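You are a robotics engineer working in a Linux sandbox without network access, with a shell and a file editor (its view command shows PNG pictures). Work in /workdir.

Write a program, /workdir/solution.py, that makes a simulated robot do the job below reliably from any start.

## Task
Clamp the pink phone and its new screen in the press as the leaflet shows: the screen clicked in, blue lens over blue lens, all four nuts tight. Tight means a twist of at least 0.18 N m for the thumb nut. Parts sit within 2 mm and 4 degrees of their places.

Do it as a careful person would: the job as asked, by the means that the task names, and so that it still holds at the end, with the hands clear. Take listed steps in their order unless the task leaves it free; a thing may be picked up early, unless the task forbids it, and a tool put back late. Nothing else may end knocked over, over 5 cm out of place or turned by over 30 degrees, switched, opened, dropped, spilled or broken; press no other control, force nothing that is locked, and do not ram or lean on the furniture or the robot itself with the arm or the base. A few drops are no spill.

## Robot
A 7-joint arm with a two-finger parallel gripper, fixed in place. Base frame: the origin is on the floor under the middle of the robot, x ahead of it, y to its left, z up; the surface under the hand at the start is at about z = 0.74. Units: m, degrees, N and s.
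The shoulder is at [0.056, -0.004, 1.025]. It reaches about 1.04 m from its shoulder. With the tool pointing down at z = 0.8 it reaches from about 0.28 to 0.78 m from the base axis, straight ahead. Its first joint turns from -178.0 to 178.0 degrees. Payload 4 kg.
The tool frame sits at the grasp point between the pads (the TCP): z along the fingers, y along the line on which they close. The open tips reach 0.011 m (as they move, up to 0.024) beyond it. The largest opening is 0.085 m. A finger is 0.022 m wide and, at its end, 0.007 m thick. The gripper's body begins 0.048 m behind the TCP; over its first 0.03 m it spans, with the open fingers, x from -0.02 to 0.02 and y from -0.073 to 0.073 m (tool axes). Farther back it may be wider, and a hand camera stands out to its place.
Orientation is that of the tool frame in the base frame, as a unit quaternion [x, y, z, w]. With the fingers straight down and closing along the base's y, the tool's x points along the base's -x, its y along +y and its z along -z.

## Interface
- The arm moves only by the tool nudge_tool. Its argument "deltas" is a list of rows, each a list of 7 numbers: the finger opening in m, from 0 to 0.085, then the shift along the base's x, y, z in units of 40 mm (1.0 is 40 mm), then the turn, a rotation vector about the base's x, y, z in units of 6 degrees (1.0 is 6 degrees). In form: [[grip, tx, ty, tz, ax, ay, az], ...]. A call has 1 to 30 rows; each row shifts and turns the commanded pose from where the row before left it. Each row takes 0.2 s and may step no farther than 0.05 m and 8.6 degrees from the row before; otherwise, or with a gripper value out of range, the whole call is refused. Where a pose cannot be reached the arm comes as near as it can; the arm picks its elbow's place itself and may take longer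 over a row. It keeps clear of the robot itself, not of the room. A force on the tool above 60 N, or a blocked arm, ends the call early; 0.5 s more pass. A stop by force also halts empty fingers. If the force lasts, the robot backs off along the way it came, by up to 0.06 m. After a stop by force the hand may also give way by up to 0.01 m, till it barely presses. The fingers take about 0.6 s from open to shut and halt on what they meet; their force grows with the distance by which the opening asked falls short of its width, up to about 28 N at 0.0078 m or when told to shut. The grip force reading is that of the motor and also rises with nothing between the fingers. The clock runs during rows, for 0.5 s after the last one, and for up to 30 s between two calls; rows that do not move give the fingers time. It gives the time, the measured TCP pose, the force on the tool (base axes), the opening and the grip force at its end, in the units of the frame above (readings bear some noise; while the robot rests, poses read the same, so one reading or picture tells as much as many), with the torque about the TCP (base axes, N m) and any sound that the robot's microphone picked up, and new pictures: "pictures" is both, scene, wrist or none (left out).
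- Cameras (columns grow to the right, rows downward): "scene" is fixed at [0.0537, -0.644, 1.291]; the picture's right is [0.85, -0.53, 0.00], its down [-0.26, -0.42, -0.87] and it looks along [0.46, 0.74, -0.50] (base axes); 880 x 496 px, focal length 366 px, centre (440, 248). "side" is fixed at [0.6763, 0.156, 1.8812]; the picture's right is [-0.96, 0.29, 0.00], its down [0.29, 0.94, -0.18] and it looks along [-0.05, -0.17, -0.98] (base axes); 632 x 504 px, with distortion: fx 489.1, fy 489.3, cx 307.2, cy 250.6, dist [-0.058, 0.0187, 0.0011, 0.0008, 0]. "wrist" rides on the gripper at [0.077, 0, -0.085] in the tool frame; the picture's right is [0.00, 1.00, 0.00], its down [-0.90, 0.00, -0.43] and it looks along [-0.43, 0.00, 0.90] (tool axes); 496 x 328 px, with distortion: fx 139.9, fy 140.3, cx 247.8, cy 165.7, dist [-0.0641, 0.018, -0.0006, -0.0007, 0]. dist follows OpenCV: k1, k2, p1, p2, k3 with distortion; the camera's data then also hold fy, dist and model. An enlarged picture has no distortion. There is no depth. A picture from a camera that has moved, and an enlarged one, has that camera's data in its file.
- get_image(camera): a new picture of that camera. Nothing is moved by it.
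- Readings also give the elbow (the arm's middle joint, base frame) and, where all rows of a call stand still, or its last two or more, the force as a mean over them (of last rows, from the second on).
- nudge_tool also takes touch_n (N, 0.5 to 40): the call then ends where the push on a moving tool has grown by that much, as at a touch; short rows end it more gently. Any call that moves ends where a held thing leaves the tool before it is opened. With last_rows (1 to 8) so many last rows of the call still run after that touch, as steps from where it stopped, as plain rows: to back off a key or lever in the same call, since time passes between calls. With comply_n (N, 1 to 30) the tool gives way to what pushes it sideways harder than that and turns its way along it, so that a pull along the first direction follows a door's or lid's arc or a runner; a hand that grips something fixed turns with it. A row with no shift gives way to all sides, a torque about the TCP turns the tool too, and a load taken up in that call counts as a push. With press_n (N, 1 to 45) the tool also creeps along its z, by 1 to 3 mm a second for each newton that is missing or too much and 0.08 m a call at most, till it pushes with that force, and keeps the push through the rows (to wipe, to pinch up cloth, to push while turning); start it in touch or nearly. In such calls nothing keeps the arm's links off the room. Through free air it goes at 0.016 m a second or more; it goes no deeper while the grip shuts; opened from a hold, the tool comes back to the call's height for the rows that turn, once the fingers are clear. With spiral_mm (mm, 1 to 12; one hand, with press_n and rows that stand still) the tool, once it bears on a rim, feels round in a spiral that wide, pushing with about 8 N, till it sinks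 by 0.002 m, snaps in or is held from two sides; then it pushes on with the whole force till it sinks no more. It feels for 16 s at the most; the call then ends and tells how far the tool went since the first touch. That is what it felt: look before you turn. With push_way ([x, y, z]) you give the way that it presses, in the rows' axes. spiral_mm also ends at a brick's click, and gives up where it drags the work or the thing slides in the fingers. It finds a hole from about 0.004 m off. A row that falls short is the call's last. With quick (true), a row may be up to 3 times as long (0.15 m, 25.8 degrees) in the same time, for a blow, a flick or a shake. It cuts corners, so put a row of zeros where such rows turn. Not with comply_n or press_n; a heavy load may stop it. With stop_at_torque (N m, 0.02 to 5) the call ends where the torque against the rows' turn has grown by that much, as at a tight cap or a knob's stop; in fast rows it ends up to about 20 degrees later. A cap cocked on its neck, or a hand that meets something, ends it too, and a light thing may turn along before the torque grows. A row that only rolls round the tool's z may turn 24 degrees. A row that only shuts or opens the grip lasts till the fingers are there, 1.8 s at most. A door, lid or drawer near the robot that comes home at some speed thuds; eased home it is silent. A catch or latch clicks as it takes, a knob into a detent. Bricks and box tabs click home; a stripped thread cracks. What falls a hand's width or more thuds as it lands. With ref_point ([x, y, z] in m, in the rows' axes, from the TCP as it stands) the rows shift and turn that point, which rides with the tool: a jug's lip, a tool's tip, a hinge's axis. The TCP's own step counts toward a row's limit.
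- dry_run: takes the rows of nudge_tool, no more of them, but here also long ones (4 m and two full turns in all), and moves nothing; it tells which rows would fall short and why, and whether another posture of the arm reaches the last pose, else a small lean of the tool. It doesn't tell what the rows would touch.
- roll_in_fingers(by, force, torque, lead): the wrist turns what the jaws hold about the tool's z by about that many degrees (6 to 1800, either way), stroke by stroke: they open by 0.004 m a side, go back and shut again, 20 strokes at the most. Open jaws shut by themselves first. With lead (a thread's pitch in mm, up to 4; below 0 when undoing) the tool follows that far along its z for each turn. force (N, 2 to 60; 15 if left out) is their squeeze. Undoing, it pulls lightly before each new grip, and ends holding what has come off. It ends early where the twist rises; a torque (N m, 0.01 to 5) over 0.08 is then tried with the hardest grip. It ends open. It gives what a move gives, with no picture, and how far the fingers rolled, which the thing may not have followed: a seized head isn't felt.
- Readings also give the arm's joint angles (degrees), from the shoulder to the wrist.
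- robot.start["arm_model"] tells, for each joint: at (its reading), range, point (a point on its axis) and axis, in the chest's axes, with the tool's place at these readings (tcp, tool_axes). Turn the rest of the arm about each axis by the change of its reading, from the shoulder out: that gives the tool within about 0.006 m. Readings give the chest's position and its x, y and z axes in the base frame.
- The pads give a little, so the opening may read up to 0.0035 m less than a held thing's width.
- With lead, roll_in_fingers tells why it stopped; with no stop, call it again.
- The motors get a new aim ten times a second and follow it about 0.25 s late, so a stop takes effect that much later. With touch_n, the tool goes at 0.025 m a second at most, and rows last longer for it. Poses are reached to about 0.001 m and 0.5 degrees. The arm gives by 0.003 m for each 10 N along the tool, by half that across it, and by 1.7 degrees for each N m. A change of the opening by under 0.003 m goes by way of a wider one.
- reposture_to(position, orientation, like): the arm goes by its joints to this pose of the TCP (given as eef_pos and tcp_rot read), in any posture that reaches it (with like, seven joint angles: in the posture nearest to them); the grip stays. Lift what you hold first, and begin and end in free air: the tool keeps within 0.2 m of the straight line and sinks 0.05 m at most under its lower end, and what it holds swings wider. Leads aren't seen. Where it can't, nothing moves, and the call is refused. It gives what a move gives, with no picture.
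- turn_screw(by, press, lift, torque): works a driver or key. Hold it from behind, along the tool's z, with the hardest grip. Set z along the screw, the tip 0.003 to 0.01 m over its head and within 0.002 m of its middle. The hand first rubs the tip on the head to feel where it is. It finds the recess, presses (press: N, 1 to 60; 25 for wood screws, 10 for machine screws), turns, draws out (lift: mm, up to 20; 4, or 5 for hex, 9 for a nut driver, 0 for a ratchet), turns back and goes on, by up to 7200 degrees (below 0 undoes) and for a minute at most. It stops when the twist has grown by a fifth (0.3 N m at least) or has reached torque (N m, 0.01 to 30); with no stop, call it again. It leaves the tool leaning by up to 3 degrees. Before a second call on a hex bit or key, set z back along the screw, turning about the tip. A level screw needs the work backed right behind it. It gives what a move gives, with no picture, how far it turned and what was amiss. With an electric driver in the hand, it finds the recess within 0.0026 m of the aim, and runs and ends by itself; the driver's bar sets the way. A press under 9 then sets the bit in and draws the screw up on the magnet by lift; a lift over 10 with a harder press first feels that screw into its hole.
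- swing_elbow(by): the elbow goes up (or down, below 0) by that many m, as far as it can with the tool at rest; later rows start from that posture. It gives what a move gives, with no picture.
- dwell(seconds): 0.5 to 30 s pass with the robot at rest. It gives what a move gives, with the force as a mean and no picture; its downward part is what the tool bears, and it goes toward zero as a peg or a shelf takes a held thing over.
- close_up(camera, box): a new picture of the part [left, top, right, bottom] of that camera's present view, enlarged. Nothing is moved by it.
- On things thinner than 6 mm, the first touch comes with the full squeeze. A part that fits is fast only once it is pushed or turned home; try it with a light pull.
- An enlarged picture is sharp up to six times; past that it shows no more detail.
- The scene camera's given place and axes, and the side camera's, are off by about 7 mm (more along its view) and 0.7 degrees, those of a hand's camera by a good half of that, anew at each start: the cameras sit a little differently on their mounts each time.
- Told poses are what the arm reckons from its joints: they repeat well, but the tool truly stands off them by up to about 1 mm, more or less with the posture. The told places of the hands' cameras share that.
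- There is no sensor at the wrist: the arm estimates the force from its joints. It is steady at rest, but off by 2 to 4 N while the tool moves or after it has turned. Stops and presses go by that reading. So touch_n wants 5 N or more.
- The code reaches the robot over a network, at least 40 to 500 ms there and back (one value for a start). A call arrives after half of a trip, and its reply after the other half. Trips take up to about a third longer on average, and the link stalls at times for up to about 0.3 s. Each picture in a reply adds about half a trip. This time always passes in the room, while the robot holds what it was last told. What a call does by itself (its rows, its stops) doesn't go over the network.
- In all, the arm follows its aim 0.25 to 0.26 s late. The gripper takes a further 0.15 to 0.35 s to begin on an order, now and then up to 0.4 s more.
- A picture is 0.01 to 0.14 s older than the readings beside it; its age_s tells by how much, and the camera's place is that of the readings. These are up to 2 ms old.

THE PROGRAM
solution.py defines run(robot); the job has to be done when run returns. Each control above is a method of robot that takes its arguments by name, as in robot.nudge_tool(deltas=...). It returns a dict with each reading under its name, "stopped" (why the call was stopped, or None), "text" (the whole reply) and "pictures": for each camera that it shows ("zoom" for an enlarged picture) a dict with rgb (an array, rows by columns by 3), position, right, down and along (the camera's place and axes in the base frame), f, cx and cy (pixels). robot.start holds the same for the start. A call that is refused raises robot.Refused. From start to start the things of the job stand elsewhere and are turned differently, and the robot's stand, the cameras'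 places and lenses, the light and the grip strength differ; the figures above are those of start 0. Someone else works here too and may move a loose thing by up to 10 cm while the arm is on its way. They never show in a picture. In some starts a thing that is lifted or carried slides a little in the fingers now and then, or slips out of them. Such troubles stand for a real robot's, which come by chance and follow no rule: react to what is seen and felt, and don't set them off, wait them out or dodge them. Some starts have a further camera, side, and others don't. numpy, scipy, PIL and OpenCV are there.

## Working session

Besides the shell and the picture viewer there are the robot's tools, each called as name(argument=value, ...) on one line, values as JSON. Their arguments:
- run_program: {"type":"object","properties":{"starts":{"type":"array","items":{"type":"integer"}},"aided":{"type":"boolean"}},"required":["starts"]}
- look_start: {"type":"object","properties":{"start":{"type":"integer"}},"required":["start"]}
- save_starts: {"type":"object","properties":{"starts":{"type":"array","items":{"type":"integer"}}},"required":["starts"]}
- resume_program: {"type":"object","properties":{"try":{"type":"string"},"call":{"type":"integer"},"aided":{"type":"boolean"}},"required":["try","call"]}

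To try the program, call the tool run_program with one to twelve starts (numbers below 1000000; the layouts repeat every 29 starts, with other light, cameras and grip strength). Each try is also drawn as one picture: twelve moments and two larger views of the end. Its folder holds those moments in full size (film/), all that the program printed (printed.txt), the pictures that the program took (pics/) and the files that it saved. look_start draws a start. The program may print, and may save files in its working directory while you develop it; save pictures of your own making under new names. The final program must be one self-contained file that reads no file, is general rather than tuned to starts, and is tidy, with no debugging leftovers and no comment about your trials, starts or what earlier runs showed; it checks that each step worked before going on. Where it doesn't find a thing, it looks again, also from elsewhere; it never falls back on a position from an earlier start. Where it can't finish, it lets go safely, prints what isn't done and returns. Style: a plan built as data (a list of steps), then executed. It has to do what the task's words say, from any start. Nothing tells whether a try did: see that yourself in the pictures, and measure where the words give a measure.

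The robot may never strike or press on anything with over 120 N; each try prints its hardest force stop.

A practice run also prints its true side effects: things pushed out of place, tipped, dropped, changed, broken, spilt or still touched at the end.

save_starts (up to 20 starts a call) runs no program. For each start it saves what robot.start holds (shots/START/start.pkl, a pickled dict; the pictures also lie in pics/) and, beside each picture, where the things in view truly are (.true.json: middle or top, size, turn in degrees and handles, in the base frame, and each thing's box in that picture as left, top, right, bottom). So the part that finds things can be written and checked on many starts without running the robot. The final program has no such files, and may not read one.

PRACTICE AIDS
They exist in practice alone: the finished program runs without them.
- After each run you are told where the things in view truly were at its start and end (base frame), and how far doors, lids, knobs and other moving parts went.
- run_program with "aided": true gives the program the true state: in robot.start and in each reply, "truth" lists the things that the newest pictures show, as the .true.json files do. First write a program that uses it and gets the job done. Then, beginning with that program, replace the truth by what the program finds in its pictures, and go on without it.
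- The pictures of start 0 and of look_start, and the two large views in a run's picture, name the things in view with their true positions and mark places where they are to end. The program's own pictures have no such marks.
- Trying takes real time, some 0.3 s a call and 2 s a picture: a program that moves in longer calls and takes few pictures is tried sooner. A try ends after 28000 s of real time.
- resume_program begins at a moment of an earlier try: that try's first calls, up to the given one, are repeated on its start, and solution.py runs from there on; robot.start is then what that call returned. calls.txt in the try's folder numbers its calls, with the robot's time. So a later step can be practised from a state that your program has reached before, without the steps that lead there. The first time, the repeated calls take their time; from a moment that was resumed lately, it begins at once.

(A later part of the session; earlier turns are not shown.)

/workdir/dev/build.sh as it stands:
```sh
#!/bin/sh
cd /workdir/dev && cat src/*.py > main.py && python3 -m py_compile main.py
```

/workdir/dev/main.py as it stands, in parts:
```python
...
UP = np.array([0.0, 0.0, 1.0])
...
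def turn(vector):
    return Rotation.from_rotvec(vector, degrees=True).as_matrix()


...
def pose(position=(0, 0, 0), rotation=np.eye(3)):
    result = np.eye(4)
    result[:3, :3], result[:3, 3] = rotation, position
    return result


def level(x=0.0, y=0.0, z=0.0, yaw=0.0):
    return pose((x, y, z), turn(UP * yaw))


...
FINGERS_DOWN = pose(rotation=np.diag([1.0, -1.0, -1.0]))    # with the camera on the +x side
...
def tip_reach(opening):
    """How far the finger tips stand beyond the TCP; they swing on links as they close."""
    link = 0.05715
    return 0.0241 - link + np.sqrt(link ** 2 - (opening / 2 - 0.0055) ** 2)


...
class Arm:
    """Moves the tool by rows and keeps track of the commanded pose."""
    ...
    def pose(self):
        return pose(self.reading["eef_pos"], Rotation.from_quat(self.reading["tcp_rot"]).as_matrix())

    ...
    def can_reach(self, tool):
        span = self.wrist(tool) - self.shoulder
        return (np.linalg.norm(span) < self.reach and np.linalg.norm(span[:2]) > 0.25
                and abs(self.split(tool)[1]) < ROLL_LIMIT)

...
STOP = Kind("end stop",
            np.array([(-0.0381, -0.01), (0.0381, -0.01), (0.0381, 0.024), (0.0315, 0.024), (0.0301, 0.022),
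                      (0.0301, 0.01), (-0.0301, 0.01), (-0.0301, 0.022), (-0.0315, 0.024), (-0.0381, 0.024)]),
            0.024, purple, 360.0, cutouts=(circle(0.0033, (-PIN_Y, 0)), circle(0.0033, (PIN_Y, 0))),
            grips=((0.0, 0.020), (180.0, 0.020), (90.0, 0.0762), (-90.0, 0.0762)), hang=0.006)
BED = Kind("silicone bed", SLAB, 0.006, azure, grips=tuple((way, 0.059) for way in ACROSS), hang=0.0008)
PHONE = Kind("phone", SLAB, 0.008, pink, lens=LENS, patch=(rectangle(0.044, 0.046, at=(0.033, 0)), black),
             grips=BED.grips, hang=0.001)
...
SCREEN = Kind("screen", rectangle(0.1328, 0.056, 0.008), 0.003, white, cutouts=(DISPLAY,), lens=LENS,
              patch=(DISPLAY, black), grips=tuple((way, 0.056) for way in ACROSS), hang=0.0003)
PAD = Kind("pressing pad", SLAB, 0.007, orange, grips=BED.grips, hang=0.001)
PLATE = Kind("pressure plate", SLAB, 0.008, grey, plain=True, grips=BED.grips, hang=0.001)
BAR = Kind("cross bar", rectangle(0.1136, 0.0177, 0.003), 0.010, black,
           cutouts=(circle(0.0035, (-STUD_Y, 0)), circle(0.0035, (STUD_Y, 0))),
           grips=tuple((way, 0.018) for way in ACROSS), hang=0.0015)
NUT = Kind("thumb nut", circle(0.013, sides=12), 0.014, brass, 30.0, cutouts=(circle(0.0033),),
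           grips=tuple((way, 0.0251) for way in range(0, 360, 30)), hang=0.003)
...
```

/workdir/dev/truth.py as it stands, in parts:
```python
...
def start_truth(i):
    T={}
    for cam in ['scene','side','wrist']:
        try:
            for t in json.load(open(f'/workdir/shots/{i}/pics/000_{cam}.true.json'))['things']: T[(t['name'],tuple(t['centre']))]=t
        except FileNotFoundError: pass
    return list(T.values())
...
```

```bash
cd /workdir; cat dev/src/50_fit.py; cat solution.py; cat dev/t_find.py dev/truth.py dev/mont.py
```

```text
# ---------------------------------------------------------------- finding and measuring things

@dataclass(eq=False)
class Sighting:
    kind: Kind
    pose: np.ndarray
    fit: float = 0.0        # the share of its edges that the picture has
    looks: float = 0.0      # how well its colours agree

    @property
    def quality(self):
        return self.fit * self.looks


def nudged(frame, change):
    """The frame after a shift and a turn along its own axes."""
    return frame @ pose(change[:3], turn(change[3:]))


class Edges:
    """Where a picture has edges across the edges that a thing would show at a given pose."""
    STEP = 0.5

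    def __init__(self, view, kind, frame, spans, screen=None):
        eye = carry(inverse(frame), view.eye)
        facing = ((eye - kind.points) * kind.walls).sum(1) > 0
        world = carry(frame, kind.points)
        pixels = view.project(world)
        along = view.project(carry(frame, kind.points + 1e-4 * kind.ways)) - pixels
        along /= np.linalg.norm(along, axis=1, keepdims=True) + 1e-12
        outward = np.c_[-along[:, 1], along[:, 0]]
        drop = np.where(kind.role == "foot", 1.0, -1.0)[:, None] * UP * kind.thickness
        wall = np.abs(((view.project(carry(frame, kind.points + drop)) - pixels) * outward).sum(1))
        keep = np.where(kind.role == "foot", facing, (kind.role == "cutout") | ~facing | (wall > 3))
        keep &= ~view.behind_hand(world) & (pixels > 3).all(1) & (pixels < np.array(view.rgb.shape[1::-1]) - 4).all(1)
        if screen:
            keep &= ~screen(view, world)
        self.view, self.points, self.ways = view, kind.points[keep], kind.ways[keep]
        self.telling = ((kind.role != "foot") & ((kind.role == "cutout") | ~facing | (kind.thickness == 0)))[keep]
        self.pixels, self.outward, along = pixels[keep], outward[keep], along[keep]
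        sizes = np.array([1e-4] * 3 + [0.05] * 3)
        self.slopes = np.stack([((view.project(carry(nudged(frame, change), self.points)) - self.pixels)
                                 * self.outward).sum(1) for change in np.diag(sizes)], 1) / sizes
        if keep.any():
            self.reach = min(np.abs(self.slopes * spans).sum(1).max() + 4, 90)
            self.scan(kind, along)

    def scan(self, kind, along):
        self.offsets = np.arange(-np.ceil(self.reach) - 3, np.ceil(self.reach) + 3.1, self.STEP)
        line = self.pixels[:, None] + self.offsets[:, None] * self.outward[:, None]
        colours = np.mean([self.view.sample(line + side * along[:, None]) for side in (-1.2, 0, 1.2)], 0)
        change = gaussian_filter1d(colours, 1.3, axis=1, order=1) / self.STEP
        light = gaussian_filter1d(colours.mean(2), 4, axis=1)
        self.contrast = np.nan_to_num(np.linalg.norm(change, axis=2))
        relative = np.nan_to_num(self.contrast / (light + 40))
        peaks = (self.contrast == maximum_filter1d(self.contrast, 5, axis=1)) & (relative > 0.012)
        self.strength = peaks * relative / (relative + 0.04)
        tint = np.nan_to_num(kind.colour(*hues(colours)))
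        inner, outer = np.roll(tint, 3, 1), np.roll(tint, -3, 1)
        middle = len(self.offsets) // 2
        self.within, self.without = tint[:, middle - 6:middle + 1].max(1), tint[:, middle + 3:middle + 10].min(1)
        self.merit = self.strength * (0.4 + 0.3 * inner + 0.3 * np.clip(inner - outer, 0, 1))

    def votes(self, changes, slack):
        """For each change of the pose, the merit of the edges that come within the slack (pixels)."""
        near = self.merit.copy()
        for shift in 2 ** np.arange(int(np.log2(slack / self.STEP)) + 1):
            padded = np.pad(near, ((0, 0), (shift, shift)))
            near = np.maximum(near, np.maximum(padded[:, 2 * shift:], padded[:, :-2 * shift])
                              - 0.6 * shift * self.STEP / slack)
        index = np.rint((changes @ self.slopes.T - self.offsets[0]) / self.STEP).astype(int)
        return near[np.arange(len(near)), np.clip(index, 0, near.shape[1] - 1)].sum(1)

    def nearest(self, slack):
        """Offset (pixels) and strength of the best edge near each point."""
        close = np.clip(1 - (self.offsets / slack) ** 2, 0, 1)
        rows, best = np.arange(len(self.merit)), np.clip((self.merit * close).argmax(1), 1, len(close) - 2)
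        before, peak, after = (self.contrast[rows, best + side] for side in (-1, 0, 1))
        fine = np.clip(0.5 * (before - after) / np.minimum(before - 2 * peak + after, -1e-6), -1, 1)
        return self.offsets[best] + fine * self.STEP, self.strength[rows, best] * (close[best] > 0)


def edges_in(views, kind, frame, spans=np.zeros(6), screen=None):
    found = [Edges(view, kind, frame, spans, screen) for view in views]
    return [edges for edges in found if len(edges.points)]


def best_change(found, spans):
    """The change of pose within the spans that gathers most edges, by narrowing down random trials."""
    random = np.random.default_rng(0)
    pixels = max(edges.reach for edges in found)
    kept = np.zeros((1, 6))
    for width in (1.0, 0.3, 0.15, 0.08, 0.04, 0.02):
        trials = kept[random.integers(len(kept), size=5000)] + random.uniform(-1, 1, (5000, 6)) * spans * width
        trials = np.vstack([kept, np.clip(trials, -spans, spans)])
        votes = sum(edges.votes(trials, max(1.5, pixels * min(width, 0.5) / 3)) for edges in found)
        kept = trials[np.argsort(-votes)[:max(20, int(300 * width))]]
    return kept[0]


def measure(views, kind, guess, spans, leeway, screen=None):
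    """Fit a thing to its edges.

    The spans tell how far to search, and the leeway how far the result may stray from the guess on
    the evidence of a few edges; both are shifts along and turns about the thing's own axes.
    `screen(view, points)` tells which points other things hide.
    """
    frame, spans, leeway = guess, np.array(spans, float), np.array(leeway, float)
    for share in (1.0, 0.25):
        found = edges_in(views, kind, frame, spans * share, screen)
        if not found:
            return Sighting(kind, guess)
        frame = nudged(frame, best_change(found, spans * share))
    for slack in (3.5, 2.5, 2.0):
        found = edges_in(views, kind, frame, screen=screen)
        if not found:
            return Sighting(kind, guess)
        offsets, strength = (np.concatenate(values) for values in zip(*(edges.nearest(slack) for edges in found)))
        slopes = np.vstack([edges.slopes for edges in found])
        weight = strength * np.concatenate([np.where(edges.telling, 1.0, 0.3) for edges in found])
        strayed = inverse(guess) @ frame
        strayed, change = np.r_[strayed[:3, 3], turn_of(strayed)], np.zeros(6)
        for scale in (slack / 2, slack / 4, slack / 6):
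            robust = weight / (1 + ((slopes @ change - offsets) / scale) ** 2)
            change = np.linalg.solve(slopes.T * robust @ slopes + np.diag(leeway ** -2),
                                     slopes.T * robust @ offsets - strayed / leeway ** 2)
        frame = nudged(frame, change)
    met = ramp(strength, 0.15, 0.45) * ramp(-np.abs(slopes @ change - offsets), -1.6, -0.8)
    telling = np.concatenate([edges.telling for edges in found])
    ways = np.abs(np.vstack([edges.ways for edges in found]))
    sides = [ways[:, 0] * telling, np.hypot(ways[:, 1], ways[:, 2]) * telling]
    fit = min((met * side).sum() / max(side.sum(), 10) for side in sides)
    frame = lens_ahead(views, kind, frame, screen)
    return Sighting(kind, frame, fit, looks_of(views, kind, frame, found, screen))


def colours_at(views, points, screen):
    """The colours of the points in each view, NaN where they are not seen."""
    colours = np.array([view.sample(view.project(points)[None])[0] for view in views])
    for row, view in zip(colours, views):
        row[view.behind_hand(points) | (screen(view, points) if screen else False)] = np.nan
    return colours


def mean_seen(values):
    values = values[np.isfinite(values)]
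    return float(values.mean()) if values.size else 0.0


def lens_ahead(views, kind, frame, screen):
    """The frame, turned end for end if the blue lens is at the other end."""
    if not kind.lens:
        return frame
    lens = np.pad(circle(0.0015, sides=6), ((0, 0), (0, 1))) + kind.lens
    ends = [frame, frame @ level(yaw=180)]
    tints = [hues(colours_at(views, carry(end, lens), screen)) for end in ends]
    blues = [mean_seen(blue - red) for red, blue, _ in tints]
    return ends[int(blues[1] > blues[0] + 0.25)]


def looks_of(views, kind, frame, found, screen):
    """How well the colours on a thing's face and on both sides of its edges agree with its kind."""
    points = carry(frame, kind.patch_points)
    colours = colours_at(views, points, screen)
    looks = ramp(mean_seen(kind.patch[1](*hues(colours))), 0.3, 0.8)
    looks *= ramp(mean_seen(np.concatenate([edges.within[edges.telling] for edges in found])), 0.15, 0.6)
    if kind.colour not in (grey, white):
        looks *= ramp(-mean_seen(np.concatenate([edges.without[edges.telling] for edges in found])), -0.9, -0.5)
    if kind.plain:
        beside = colours_at(views, points + 0.005 * (frame[:3, 0] + frame[:3, 1]), screen)
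        steps = np.abs(np.log((colours.mean(2) + 10) / (beside.mean(2) + 10)))[:, kind.patch_points[:, :2].max(1) < 0.02]
        looks *= ramp(-mean_seen(ramp(steps, 0.15, 0.3)), -0.15, -0.05)
    return float(looks)


def top_view(view, height, area, cell):
    """The picture redrawn on a level plane: rows run along x and columns along y; NaN where unseen."""
    grid = np.mgrid[area[0]:area[1]:cell, area[2]:area[3]:cell].transpose(1, 2, 0)
    points = np.dstack([grid, np.full(grid.shape[:2], height)])
    colours = view.sample(view.project(points))
    seen = np.isfinite(colours[..., 0])
    colours[seen] = np.where(view.behind_hand(points[seen])[:, None], np.nan, colours[seen])
    return colours, points


def likely_poses(view, kind, height, area, count):
    """Poses at that height where the outline and the colour of a kind match the picture best."""
    cell = max(0.0018, kind.radius / 28)
    colours, points = top_view(view, height, area, cell)
    seen = np.isfinite(colours[..., 0])
    colours = np.nan_to_num(colours)
    tint = (kind.patch[1](*hues(colours)) * seen).astype(np.float32)
    size = int(kind.radius / cell) + 2
    if tint.sum() < 10:
        return []
    if kind.lens:
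        tint -= 0.1 * seen
    smooth = cv2.GaussianBlur(colours, (0, 0), 0.6)
    down, right = np.gradient(smooth, axis=(0, 1))
    energy = (down ** 2 + right ** 2).sum(2) + (0.05 * (smooth.mean(2) + 40)) ** 2
    grain = np.dstack([(down ** 2 - right ** 2).sum(2), 2 * (down * right).sum(2)]) / energy[..., None]
    grain *= cv2.erode(seen.astype(np.uint8), np.ones((5, 5)))[..., None]
    left, top, width, rows = cv2.boundingRect((tint > 0.3).astype(np.uint8))
    window = np.s_[max(top - size, 0):top + rows + size, max(left - size, 0):left + width + size]
    layers = np.dstack([cv2.GaussianBlur(grain, (0, 0), 0.8), tint])[window].astype(np.float32)
    layers, points = np.pad(layers, ((size, size), (size, size), (0, 0))), points[window]
    yaws = np.arange(0, 360 if kind.lens else kind.period, max(4.0, np.degrees(2.2 * cell / kind.radius)))
    scores = np.array([cv2.matchTemplate(layers, template(kind, yaw, cell, size), cv2.TM_CCORR) for yaw in yaws])
    best, poses = scores.max(0), []
    while len(poses) < count and best.max() > 0.4:
        row, column = np.unravel_index(best.argmax(), best.shape)
        poses.append(level(*points[row, column], yaws[scores[:, row, column].argmax()]))
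        cv2.circle(best, (int(column), int(row)), int(0.02 / cell), 0.0, -1)
    return poses


def template(kind, yaw, cell, size):
    rotation = turn(UP * yaw)[:2, :2]
    result = np.zeros((2 * size + 1, 2 * size + 1, 3), np.float32)
    top = kind.role == "top"
    rows, columns = np.rint(kind.points[top, :2] @ rotation.T / cell + size).astype(int).T
    walls = kind.walls[top, :2] @ rotation.T
    np.add.at(result, (rows, columns, 0), (walls[:, 0] ** 2 - walls[:, 1] ** 2) / top.sum())
    np.add.at(result, (rows, columns, 1), 2 * walls[:, 0] * walls[:, 1] / top.sum())
    mask = np.zeros(result.shape[:2], np.uint8)
    corners = (kind.patch[0] @ rotation.T / cell + size)[:, ::-1]
    cv2.fillPoly(mask, [np.rint(corners * 16).astype(np.int32)], 1, shift=4)
    result[..., 2] = 0.5 * mask / mask.sum()
    return result


def find(views, kind, heights, area, count=1, doubt=0.001, screen=None):
    """Sightings of a kind with its top within `doubt` of one of the heights, the best first and none twice."""
    spans = (0.006 + doubt, 0.006 + doubt, doubt, 0.0, 0.0, min(15.0, np.degrees(0.006 / kind.radius)))
    leeway = (0.02, 0.02, doubt, 0.05 + 50 * doubt, 0.05 + 50 * doubt, 20.0)
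    sightings = [measure([view], kind, guess, spans, leeway, screen)
                 for view in views for height in heights
                 for guess in likely_poses(view, kind, height, area, count + 2)]
    kept = []
    for sighting in sorted(sightings, key=lambda sighting: -sighting.quality):
        if all(np.linalg.norm(sighting.pose[:2, 3] - other.pose[:2, 3]) > 0.02 for other in kept):
            kept.append(sighting)
    return kept


def bare_table(views, height, area, cell=0.005):
    """A map of where the table's own blue shows in some picture, and the map's points."""
    maps = [top_view(view, height, area, cell) for view in views]
    red, blue, _ = hues(np.array([colours for colours, _ in maps]))
    return ((red < -0.2) & (blue > 0.17)).any(0).astype(np.uint8), maps[0][1]


def calibrate(camera, views, press):
    """Find how the camera sits on its mount, and the press, from pictures of the press."""
    def apply(values):
        camera.error = nudged(np.eye(4), values[:6])
        return press @ level(*values[6:])

    def misses(values):
        frame = apply(values)
        rows = [((edges.view.project(carry(frame, edges.points)) - edges.pixels) * edges.outward).sum(1) - offsets
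                for edges, offsets, _ in matches]
        weights = [weight for _, _, weight in matches]
        return np.r_[np.concatenate(rows) * np.concatenate(weights), values / leeway]

    leeway = np.array([0.01] * 3 + [1.0] * 3 + [0.02, 0.02, 1e-5, 5.0])
    matches = []
    for view in views:
        seen = measure([view], PRESS, press, (0.015, 0.015, 0.012, 1.0, 1.0, 3.0), (0.02, 0.02, 0.02, 2.0, 2.0, 5.0))
        if seen.fit > 0.6:
            edges = Edges(view, PRESS, seen.pose, np.zeros(6))
            offsets, strength = edges.nearest(2.0)
            matches.append((edges, offsets, strength * edges.telling))
    if len(matches) < len(views) - 1:
        raise Trouble("the press is not clearly seen")
    result = least_squares(misses, np.zeros(10), x_scale=[1e-3] * 3 + [0.1] * 3 + [1e-3] * 3 + [0.1],
                           loss="soft_l1", f_scale=0.5)
    if np.median(np.abs(result.fun)) > 0.8:
        raise Trouble("the pictures of the press do not agree")
    return apply(result.x)

import sys,pickle
sys.path.insert(0,'/workdir/dev')
from main import *
def run(robot):
    arm=Arm(robot); cam=Camera(robot,arm); out=[]
    print(arm.shoulder,arm.hand_length,arm.reach)
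    for az in (-32,-4,22,46):
        o=turn(UP*az); R=o@turn((0,-10,0))@turn(UP*90)@FINGERS_DOWN[:3,:3]
        T=cam.tool_for(np.array([arm.shoulder[0],arm.shoulder[1],1.14])+o[:,0]*0.57,R)
        why=arm.sweep(T); print(az,arm.can_reach(T),why,arm.reading['time_s'],arm.reading['joint angles'],np.round(gap(T,arm.pose)[0]*1e3,1))
        v=cam.look_wide(); out.append(v)
    cam.robot=None; cam.arm=None
    pickle.dump(out,open('survey.pkl','wb'))
import sys,pickle,time,glob
from main import *
from truth import *
np.set_printoptions(suppress=True)
for d in sys.argv[1:]:
    V=pickle.load(open(d+'/survey.pkl','rb')); i=int(d.split('start')[1].strip('/')); tr=start_truth(i)
    print('start',i)
    for k,z,n in ((PRESS,0.754,1),(STOP,0.764,2),(BED,0.757,1),(PHONE,0.759,1),(SCREEN,0.754,1),(PAD,0.758,1),(PLATE,0.759,1),(BAR,0.761,2),(NUT,0.754,4)):
        t=time.time(); S=find(V,k,[z],(0.2,1.0,-0.6,0.7),n,doubt=0.01)
        print(' ',k.name,round(time.time()-t,1),' | '.join(f"{s.quality:.2f} {err(k,s.pose,tr) if k is not PRESS and j<n else np.round(s.pose[:2,3],3)}" for j,s in enumerate(S[:n+2])))
import json,numpy as np
NAMES={'end stop':'end stop','silicone bed':'silicone bed','phone':'pink phone body','screen':'white phone screen','pressing pad':'pressing pad','pressure plate':'pressure plate','cross bar':'cross bar','thumb nut':'thumb nut','leaflet':'screen press leaflet'}
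def start_truth(i):
    T={}
    for cam in ['scene','side','wrist']:
        try:
            for t in json.load(open(f'/workdir/shots/{i}/pics/000_{cam}.true.json'))['things']: T[(t['name'],tuple(t['centre']))]=t
        except FileNotFoundError: pass
    return list(T.values())
def err(kind,P,truth):
    """error in mm/deg against the nearest true thing"""
    ts=[t for t in truth if t['name']==NAMES.get(kind.name)]
    if not ts: return None
    c=P[:3,3]-P[:3,2]*kind.thickness/2; yaw=np.degrees(np.arctan2(P[1,0],P[0,0]))
    if kind.name=='end stop': c=c+P[:3,1]*0.007; yaw-=90
    t=min(ts,key=lambda t:np.linalg.norm(np.array(t['centre'])-c))
    per=360 if kind.lens else kind.period
    return np.round(np.r_[(c-t['centre'])*1e3,(yaw-t['yaw']+per/2)%per-per/2],1)
import sys
from PIL import Image, ImageDraw
out=sys.argv[1]; nc=int(sys.argv[2]); sc=float(sys.argv[3]); fs=sys.argv[4:]
ims=[Image.open(f).convert('RGB') for f in fs]
W=int(max(i.size[0] for i in ims)*sc); H=int(max(i.size[1] for i in ims)*sc)
M=Image.new('RGB',(W*nc,H*((len(ims)-1)//nc+1)))
for i,im in enumerate(ims):
    im=im.resize((int(im.size[0]*sc),int(im.size[1]*sc)),Image.LANCZOS); ImageDraw.Draw(im).text((3,3),fs[i].split('/')[-1],fill=(255,255,0))
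    M.paste(im,((i%nc)*W,(i//nc)*H))
M.save(out)
```

View /workdir/start0/pics/000_scene.png

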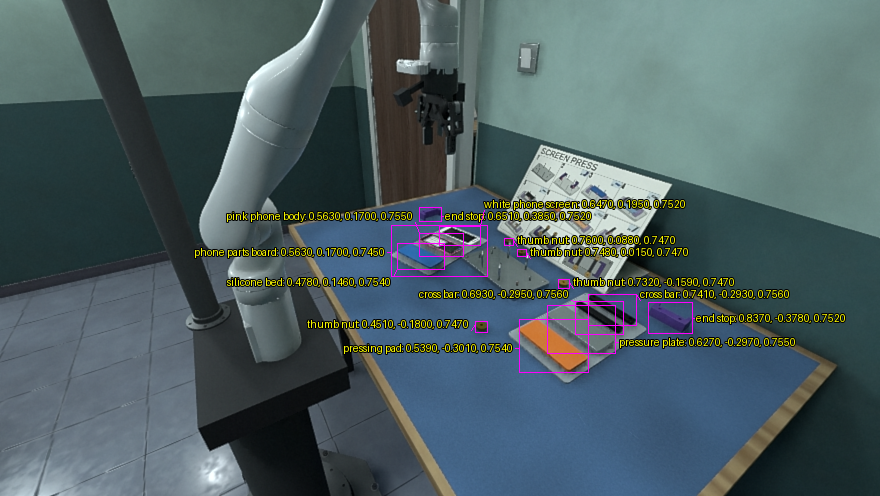

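View /workdir/start0/pics/000_side.png

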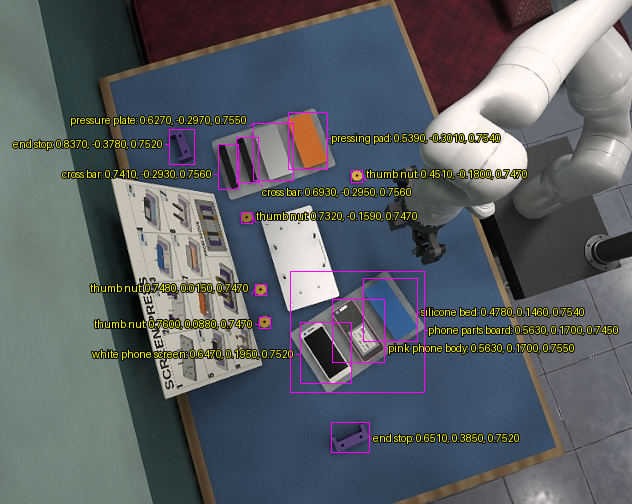

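```bash
cd /workdir; cat shots/0/pics/000_side.true.json | head -c 6000; ls runs/006_start0 runs/006_start0/pics; cat runs/006_start0/printed.txt; nproc; free -g
```

```text
{"time_s": 0.0, "things": [{"name": "end stop", "centre": [0.837, -0.378, 0.752], "size": [0.034, 0.076, 0.024], "yaw": -176.0, "tilt": 0, "foot_top_z": [0.74, 0.764], "box": [169, 129, 194, 164]}, {"name": "end stop", "centre": [0.651, 0.385, 0.752], "size": [0.034, 0.076, 0.024], "yaw": 97.0, "tilt": 0, "foot_top_z": [0.74, 0.764], "box": [331, 422, 369, 452]}, {"name": "silicone bed", "centre": [0.478, 0.146, 0.754], "size": [0.136, 0.059, 0.006], "yaw": -74.0, "tilt": 0, "foot_top_z": [0.751, 0.757], "box": [363, 278, 417, 341]}, {"name": "pink phone body", "centre": [0.563, 0.17, 0.755], "size": [0.136, 0.059, 0.008], "yaw": -74.0, "tilt": 0, "foot_top_z": [0.751, 0.759], "box": [332, 299, 384, 362]}, {"name": "pressing pad", "centre": [0.539, -0.301, 0.754], "size": [0.136, 0.059, 0.007], "yaw": -88.0, "tilt": 0, "foot_top_z": [0.751, 0.758], "box": [288, 112, 327, 169]}, {"name": "pressure plate", "centre": [0.627, -0.297, 0.755], "size": [0.136, 0.059, 0.008], "yaw": -88.0, "tilt": 0, "foot_top_z": [0.751, 0.759], "box": [253, 123, 293, 180]}, {"name": "cross bar", "centre": [0.693, -0.295, 0.756], "size": [0.114, 0.018, 0.01], "yaw": -88.0, "tilt": 0, "foot_top_z": [0.751, 0.761], "box": [236, 137, 258, 182]}, {"name": "cross bar", "centre": [0.741, -0.293, 0.756], "size": [0.114, 0.018, 0.01], "yaw": -88.0, "tilt": 0, "foot_top_z": [0.751, 0.761], "box": [218, 144, 238, 189]}, {"name": "white phone screen", "centre": [0.647, 0.195, 0.752], "size": [0.133, 0.056, 0.003], "yaw": -74.0, "tilt": 0, "foot_top_z": [0.751, 0.754], "box": [300, 322, 351, 383]}, {"name": "thumb nut", "centre": [0.748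, 0.015, 0.747], "size": [0.026, 0.026, 0.014], "yaw": 57.0, "tilt": 0, "foot_top_z": [0.74, 0.754], "box": [255, 284, 266, 295]}, {"name": "thumb nut", "centre": [0.451, -0.18, 0.747], "size": [0.026, 0.026, 0.014], "yaw": -130.0, "tilt": 0, "foot_top_z": [0.74, 0.754], "box": [351, 170, 362, 182]}, {"name": "thumb nut", "centre": [0.76, 0.088, 0.747], "size": [0.026, 0.026, 0.014], "yaw": 87.0, "tilt": 0, "foot_top_z": [0.74, 0.754], "box": [259, 317, 270, 328]}, {"name": "thumb nut", "centre": [0.732, -0.159, 0.747], "size": [0.026, 0.026, 0.014], "yaw": -105.0, "tilt": 0, "foot_top_z": [0.74, 0.754], "box": [241, 212, 252, 223]}, {"name": "phone parts board", "centre": [0.563, 0.17, 0.745], "size": [0.16, 0.27, 0.011], "yaw": -74.0, "tilt": 0, "foot_top_z": [0.74, 0.751], "box": [290, 271, 424, 392]}]}runs/006_start0:
calls.txt
film
film.png
pics
printed.txt
solution.py
survey.pkl

runs/006_start0/pics:
000_scene.json
000_scene.png
000_side.json
000_side.png
000_wrist.json
000_wrist.png
002_zoom.json
002_zoom.png
005_zoom.json
005_zoom.png
007_zoom.json
007_zoom.png
010_zoom.json
010_zoom.png
[0.06   0.     1.0248] 0.30950008077543373 0.7173164020465318
-32 True None 4.4 [-62.6, 39.7, -49.6, 60.3, 30.8, 81.5, 79.0] [ 0.2  0.6 -0.1]
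-4 True None 7.2 [-35.5, 40.8, -52.9, 60.1, 33.5, 82.5, 77.3] [ 0.8  0.6 -0.2]
22 True None 9.8 [-11.0, 42.2, -57.7, 60.1, 37.2, 83.7, 75.9] [0.9 0.4 0.2]
46 True None 12.4 [12.2, 42.8, -60.1, 60.7, 39.0, 83.9, 74.4] [-0.4  1.  -0.2]
2
               total        used        free      shared  buff/cache   available
Mem:               3           0           3           0           0           3
Swap:              0           0           0
```

```bash
cd /workdir; python3 dev/mont.py /tmp/m.png 2 0.8 runs/006_start0/pics/0*_zoom.png; python3 -c "
from PIL import Image; import glob
for f in sorted(glob.glob('/workdir/runs/00[234]_start0/pics/*.png')): print(f, Image.open(f).size)"
```

```text
/workdir/runs/002_start0/pics/000_scene.png (880, 496)
/workdir/runs/002_start0/pics/000_side.png (632, 504)
/workdir/runs/002_start0/pics/000_wrist.png (496, 328)
/workdir/runs/002_start0/pics/001_zoom.png (880, 496)
/workdir/runs/002_start0/pics/002_zoom.png (880, 496)
/workdir/runs/002_start0/pics/003_zoom.png (880, 496)
/workdir/runs/002_start0/pics/004_zoom.png (880, 496)
/workdir/runs/002_start0/pics/005_zoom.png (880, 496)
/workdir/runs/002_start0/pics/006_zoom.png (632, 504)
/workdir/runs/002_start0/pics/007_zoom.png (632, 504)
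/workdir/runs/002_start0/pics/008_zoom.png (632, 504)
/workdir/runs/002_start0/pics/009_zoom.png (632, 504)
/workdir/runs/003_start0/pics/000_scene.png (880, 496)
/workdir/runs/003_start0/pics/000_side.png (632, 504)
/workdir/runs/003_start0/pics/000_wrist.png (496, 328)
/workdir/runs/003_start0/pics/002_zoom.png (496, 324)
/workdir/runs/003_start0/pics/003_wrist.png (496, 328)
/workdir/runs/003_start0/pics/005_zoom.png (496, 324)
/workdir/runs/003_start0/pics/006_zoom.png (496, 324)
/workdir/runs/003_start0/pics/007_zoom.png (496, 324)
/workdir/runs/003_start0/pics/009_zoom.png (496, 324)
/workdir/runs/003_start0/pics/011_zoom.png (496, 324)
/workdir/runs/003_start0/pics/013_zoom.png (496, 324)
/workdir/runs/003_start0/pics/014_zoom.png (880, 496)
/workdir/runs/003_start0/pics/016_zoom.png (496, 324)
/workdir/runs/003_start0/pics/019_zoom.png (496, 324)
/workdir/runs/003_start0/pics/020_zoom.png (880, 496)
/workdir/runs/003_start0/pics/023_zoom.png (496, 324)
/workdir/runs/003_start0/pics/024_zoom.png (496, 324)
/workdir/runs/003_start0/pics/025_zoom.png (496, 324)
/workdir/runs/003_start0/pics/028_zoom.png (496, 324)
/workdir/runs/003_start0/pics/032_zoom.png (496, 324)
/workdir/runs/003_start0/pics/035_zoom.png (496, 324)
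/workdir/runs/004_start0/pics/000_scene.png (880, 496)
/workdir/runs/004_start0/pics/000_side.png (632, 504)
/workdir/runs/004_start0/pics/000_wrist.png (496, 328)
/workdir/runs/004_start0/pics/004_zoom.png (496, 324)
/workdir/runs/004_start0/pics/005_zoom.png (880, 496)
/workdir/runs/004_start0/pics/007_zoom.png (496, 324)
/workdir/runs/004_start0/pics/010_zoom.png (496, 324)
/workdir/runs/004_start0/pics/011_zoom.png (880, 496)
/workdir/runs/004_start0/pics/013_zoom.png (496, 324)
/workdir/runs/004_start0/pics/015_zoom.png (496, 324)
/workdir/runs/004_start0/pics/018_zoom.png (496, 324)
/workdir/runs/004_start0/pics/020_zoom.png (496, 324)
/workdir/runs/004_start0/pics/022_zoom.png (496, 324)
/workdir/runs/004_start0/pics/023_zoom.png (496, 324)
/workdir/runs/004_start0/pics/024_zoom.png (496, 324)
/workdir/runs/004_start0/pics/025_zoom.png (496, 324)
/workdir/runs/004_start0/pics/026_zoom.png (496, 324)
/workdir/runs/004_start0/pics/029_zoom.png (496, 324)
/workdir/runs/004_start0/pics/030_zoom.png (496, 324)
/workdir/runs/004_start0/pics/031_zoom.png (496, 324)
/workdir/runs/004_start0/pics/032_zoom.png (496, 324)
/workdir/runs/004_start0/pics/033_zoom.png (496, 324)
```

View /tmp/m.png

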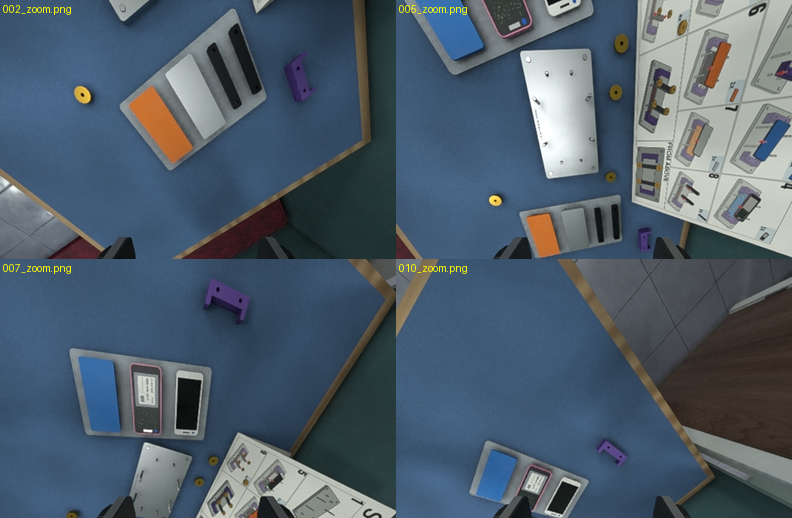

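```bash
cd /workdir; python3 dev/mont.py /tmp/m.png 2 1.0 runs/002_start0/pics/001_zoom.png runs/002_start0/pics/002_zoom.png runs/002_start0/pics/003_zoom.png runs/002_start0/pics/004_zoom.png
```

```text
(no output)
```

View /tmp/m.png

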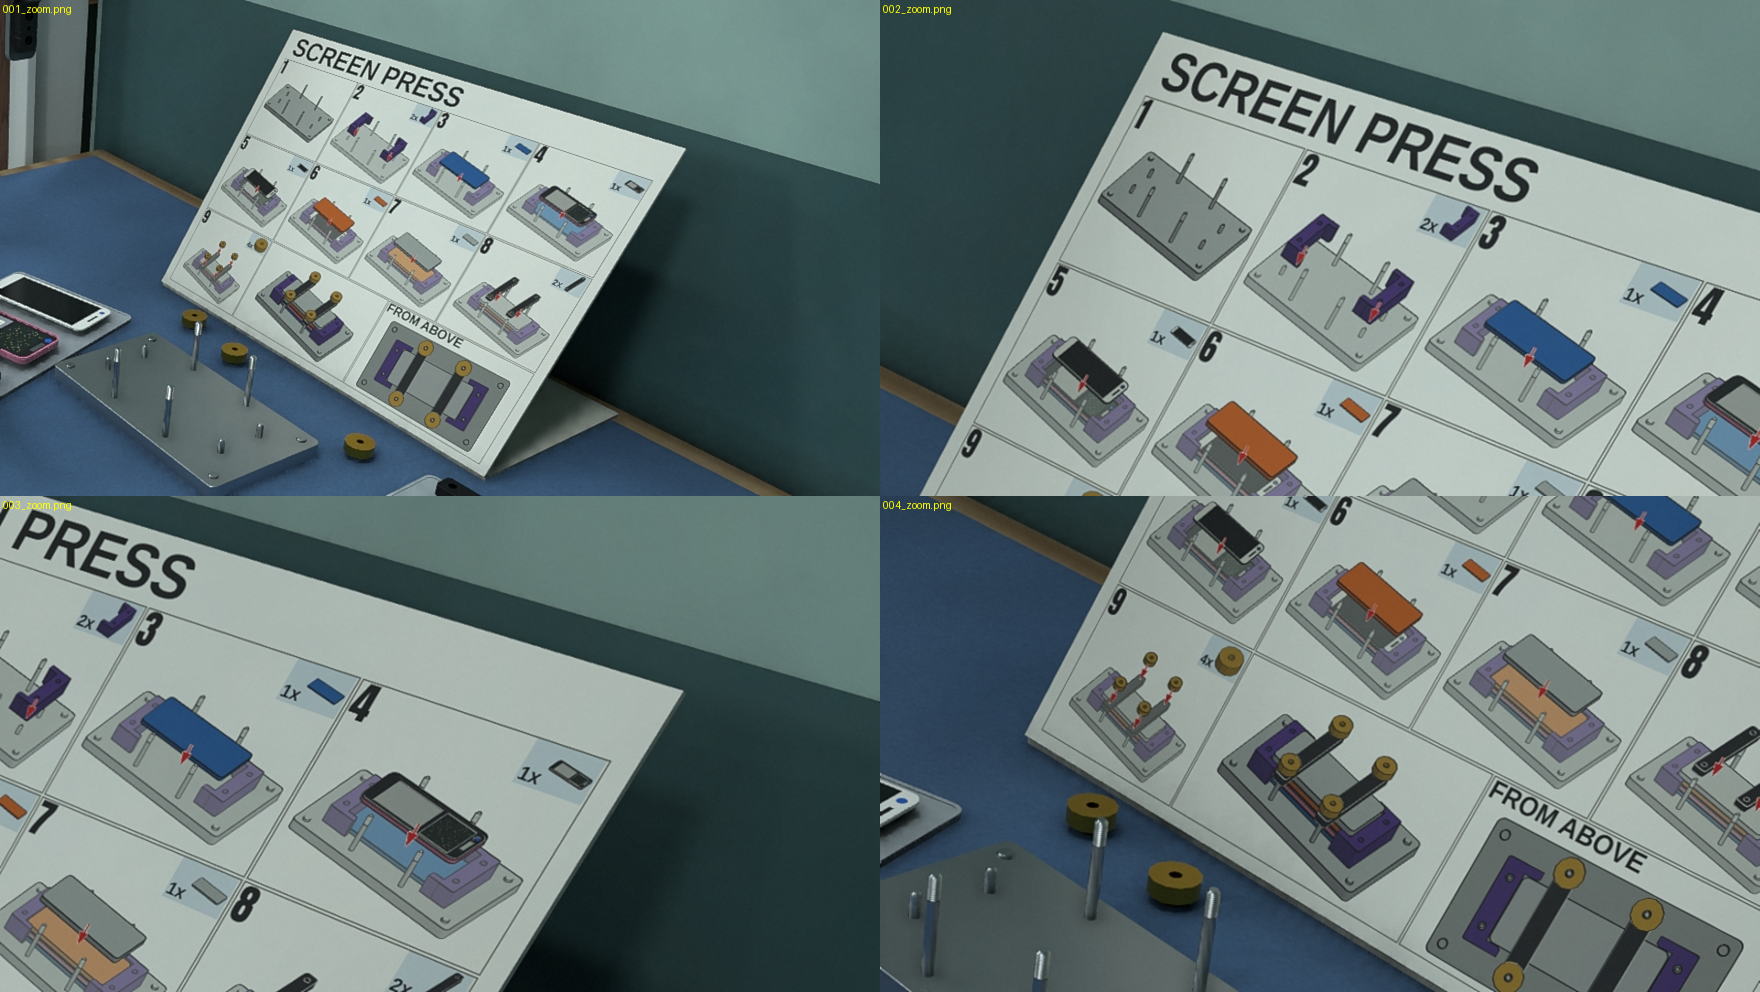

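```bash
cd /workdir; cat > dev/t_reach.py <<'EOF'
import pickle
from main import *
from truth import *
class R: pass
KN={'end stop':STOP,'silicone bed':BED,'pink phone body':PHONE,'white phone screen':SCREEN,'pressing pad':PAD,'pressure plate':PLATE,'cross bar':BAR,'thumb nut':NUT}
for i in range(15):
    r=R(); r.start=pickle.load(open(f'/workdir/shots/{i}/start.pkl','rb')); arm=Arm(r)
    out=[]
    for t in start_truth(i):
        k=KN.get(t['name'])
        if not k: continue
        P=level(*t['centre'][:2],t['foot_top_z'][1],t['yaw']+(90 if k is STOP else 0))
        best=None
        for lean in range(0,60,3):
            for s in (1,-1):
                for h,w in k.grips:
                    Rr=turn(UP*h)@FINGERS_DOWN[:3,:3]@turn((0,s*lean,0))
                    T=P@pose(np.array([0,0,-k.thickness+k.hang])-Rr[:,2]*tip_reach(w),Rr)
                    if arm.can_reach(T) and best is None: best=(s*lean,h)
        if best is None or best[0]: out.append(f"{k.name} {np.round(P[:2,3],2)} yaw {t['yaw']} r={np.linalg.norm(P[:2,3]-arm.shoulder[:2]):.3f} {best}")
    print(i,np.round(arm.shoulder,3),np.round(r.start['eef_pos'],2),' | '.join(out))
EOF
cd dev; ./build.sh; python3 t_reach.py; cd ..; python3 dev/mont.py /tmp/m.png 4 0.5 $(for i in $(seq 0 14); do echo shots/$i/pics/000_scene.png; done)
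```

```text
0 [0.06  0.    1.025] [0.46 0.03 1.1 ] end stop [ 0.84 -0.38] yaw -176.0 r=0.864 (33, 90.0) | cross bar [ 0.74 -0.29] yaw -88.0 r=0.741 (12, 0.0)
1 [0.06  0.    1.025] [0.46 0.02 1.04] end stop [ 0.82 -0.1 ] yaw 171.0 r=0.762 (9, 90.0) | end stop [0.63 0.56] yaw -48.0 r=0.801 (15, 0.0) | screen [0.73 0.39] yaw -90.0 r=0.774 (24, 180.0)
2 [ 0.06  -0.     1.025] [0.49 0.24 1.04] end stop [0.77 0.48] yaw 119.0 r=0.855 (27, 180.0) | screen [0.65 0.42] yaw -90.0 r=0.727 (6, 180.0)
3 [ 0.06  -0.     1.025] [0.43 0.17 1.07] end stop [0.9  0.27] yaw 155.0 r=0.885 (57, 90.0) | cross bar [ 0.72 -0.29] yaw -92.0 r=0.716 (3, 0.0)
4 [ 0.06  -0.     1.025] [0.41 0.16 1.03] end stop [0.71 0.62] yaw -86.0 r=0.896 (54, 0.0) | phone [0.62 0.47] yaw -104.0 r=0.731 (6, 180.0) | screen [0.71 0.44] yaw -104.0 r=0.787 (18, 180.0) | thumb nut [0.75 0.24] yaw -94.0 r=0.734 (6, 60)
5 [ 0.06  -0.     1.025] [0.51 0.18 1.02] end stop [0.86 0.44] yaw 143.0 r=0.914 (45, 180.0) | screen [0.7  0.38] yaw -86.0 r=0.747 (15, 180.0)
6 [0.06  0.    1.025] [ 0.48 -0.26  1.06] end stop [0.72 0.56] yaw -43.0 r=0.866 (27, 0.0)
7 [0.06  0.    1.025] [0.43 0.05 1.06] end stop [ 0.78 -0.2 ] yaw 178.0 r=0.749 (6, 90.0) | end stop [0.71 0.57] yaw 2.0 r=0.867 (42, -90.0) | screen [0.67 0.4 ] yaw -93.0 r=0.730 (6, 180.0) | thumb nut [0.74 0.25] yaw -103.0 r=0.727 (3, 90)
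8 [ 0.06  -0.     1.025] [0.22 0.3  1.1 ] end stop [0.66 0.54] yaw -58.0 r=0.805 (18, 0.0) | screen [0.72 0.4 ] yaw -83.0 r=0.770 (33, 180.0)
9 [0.06  0.    1.025] [ 0.38 -0.26  1.11] end stop [0.75 0.4 ] yaw 177.0 r=0.800 (21, 90.0)
10 [0.06  0.    1.025] [0.43 0.33 1.06] end stop [0.75 0.55] yaw 11.0 r=0.882 (39, -90.0) | screen [0.71 0.4 ] yaw -88.0 r=0.759 (18, 180.0)
11 [0.06  0.    1.025] [0.42 0.11 1.11] end stop [0.71 0.54] yaw -88.0 r=0.843 (33, 0.0) | screen [0.72 0.36] yaw -90.0 r=0.748 (15, 180.0)
12 [0.06  0.    1.025] [0.32 0.33 1.07] screen [0.72 0.32] yaw -90.0 r=0.737 (12, 180.0) | thumb nut [0.75 0.19] yaw 105.0 r=0.717 (3, 210)
13 [0.06  0.    1.025] [ 0.4  -0.15  1.11] end stop [ 0.74 -0.37] yaw 160.0 r=0.772 (12, 90.0) | end stop [0.87 0.45] yaw 15.0 r=0.930 (45, -90.0)
14 [0.06  0.    1.025] [ 0.43 -0.21  1.09] end stop [0.71 0.57] yaw -67.0 r=0.866 (30, 0.0) | thumb nut [0.54 0.54] yaw 156.0 r=0.720 (3, 180)
```

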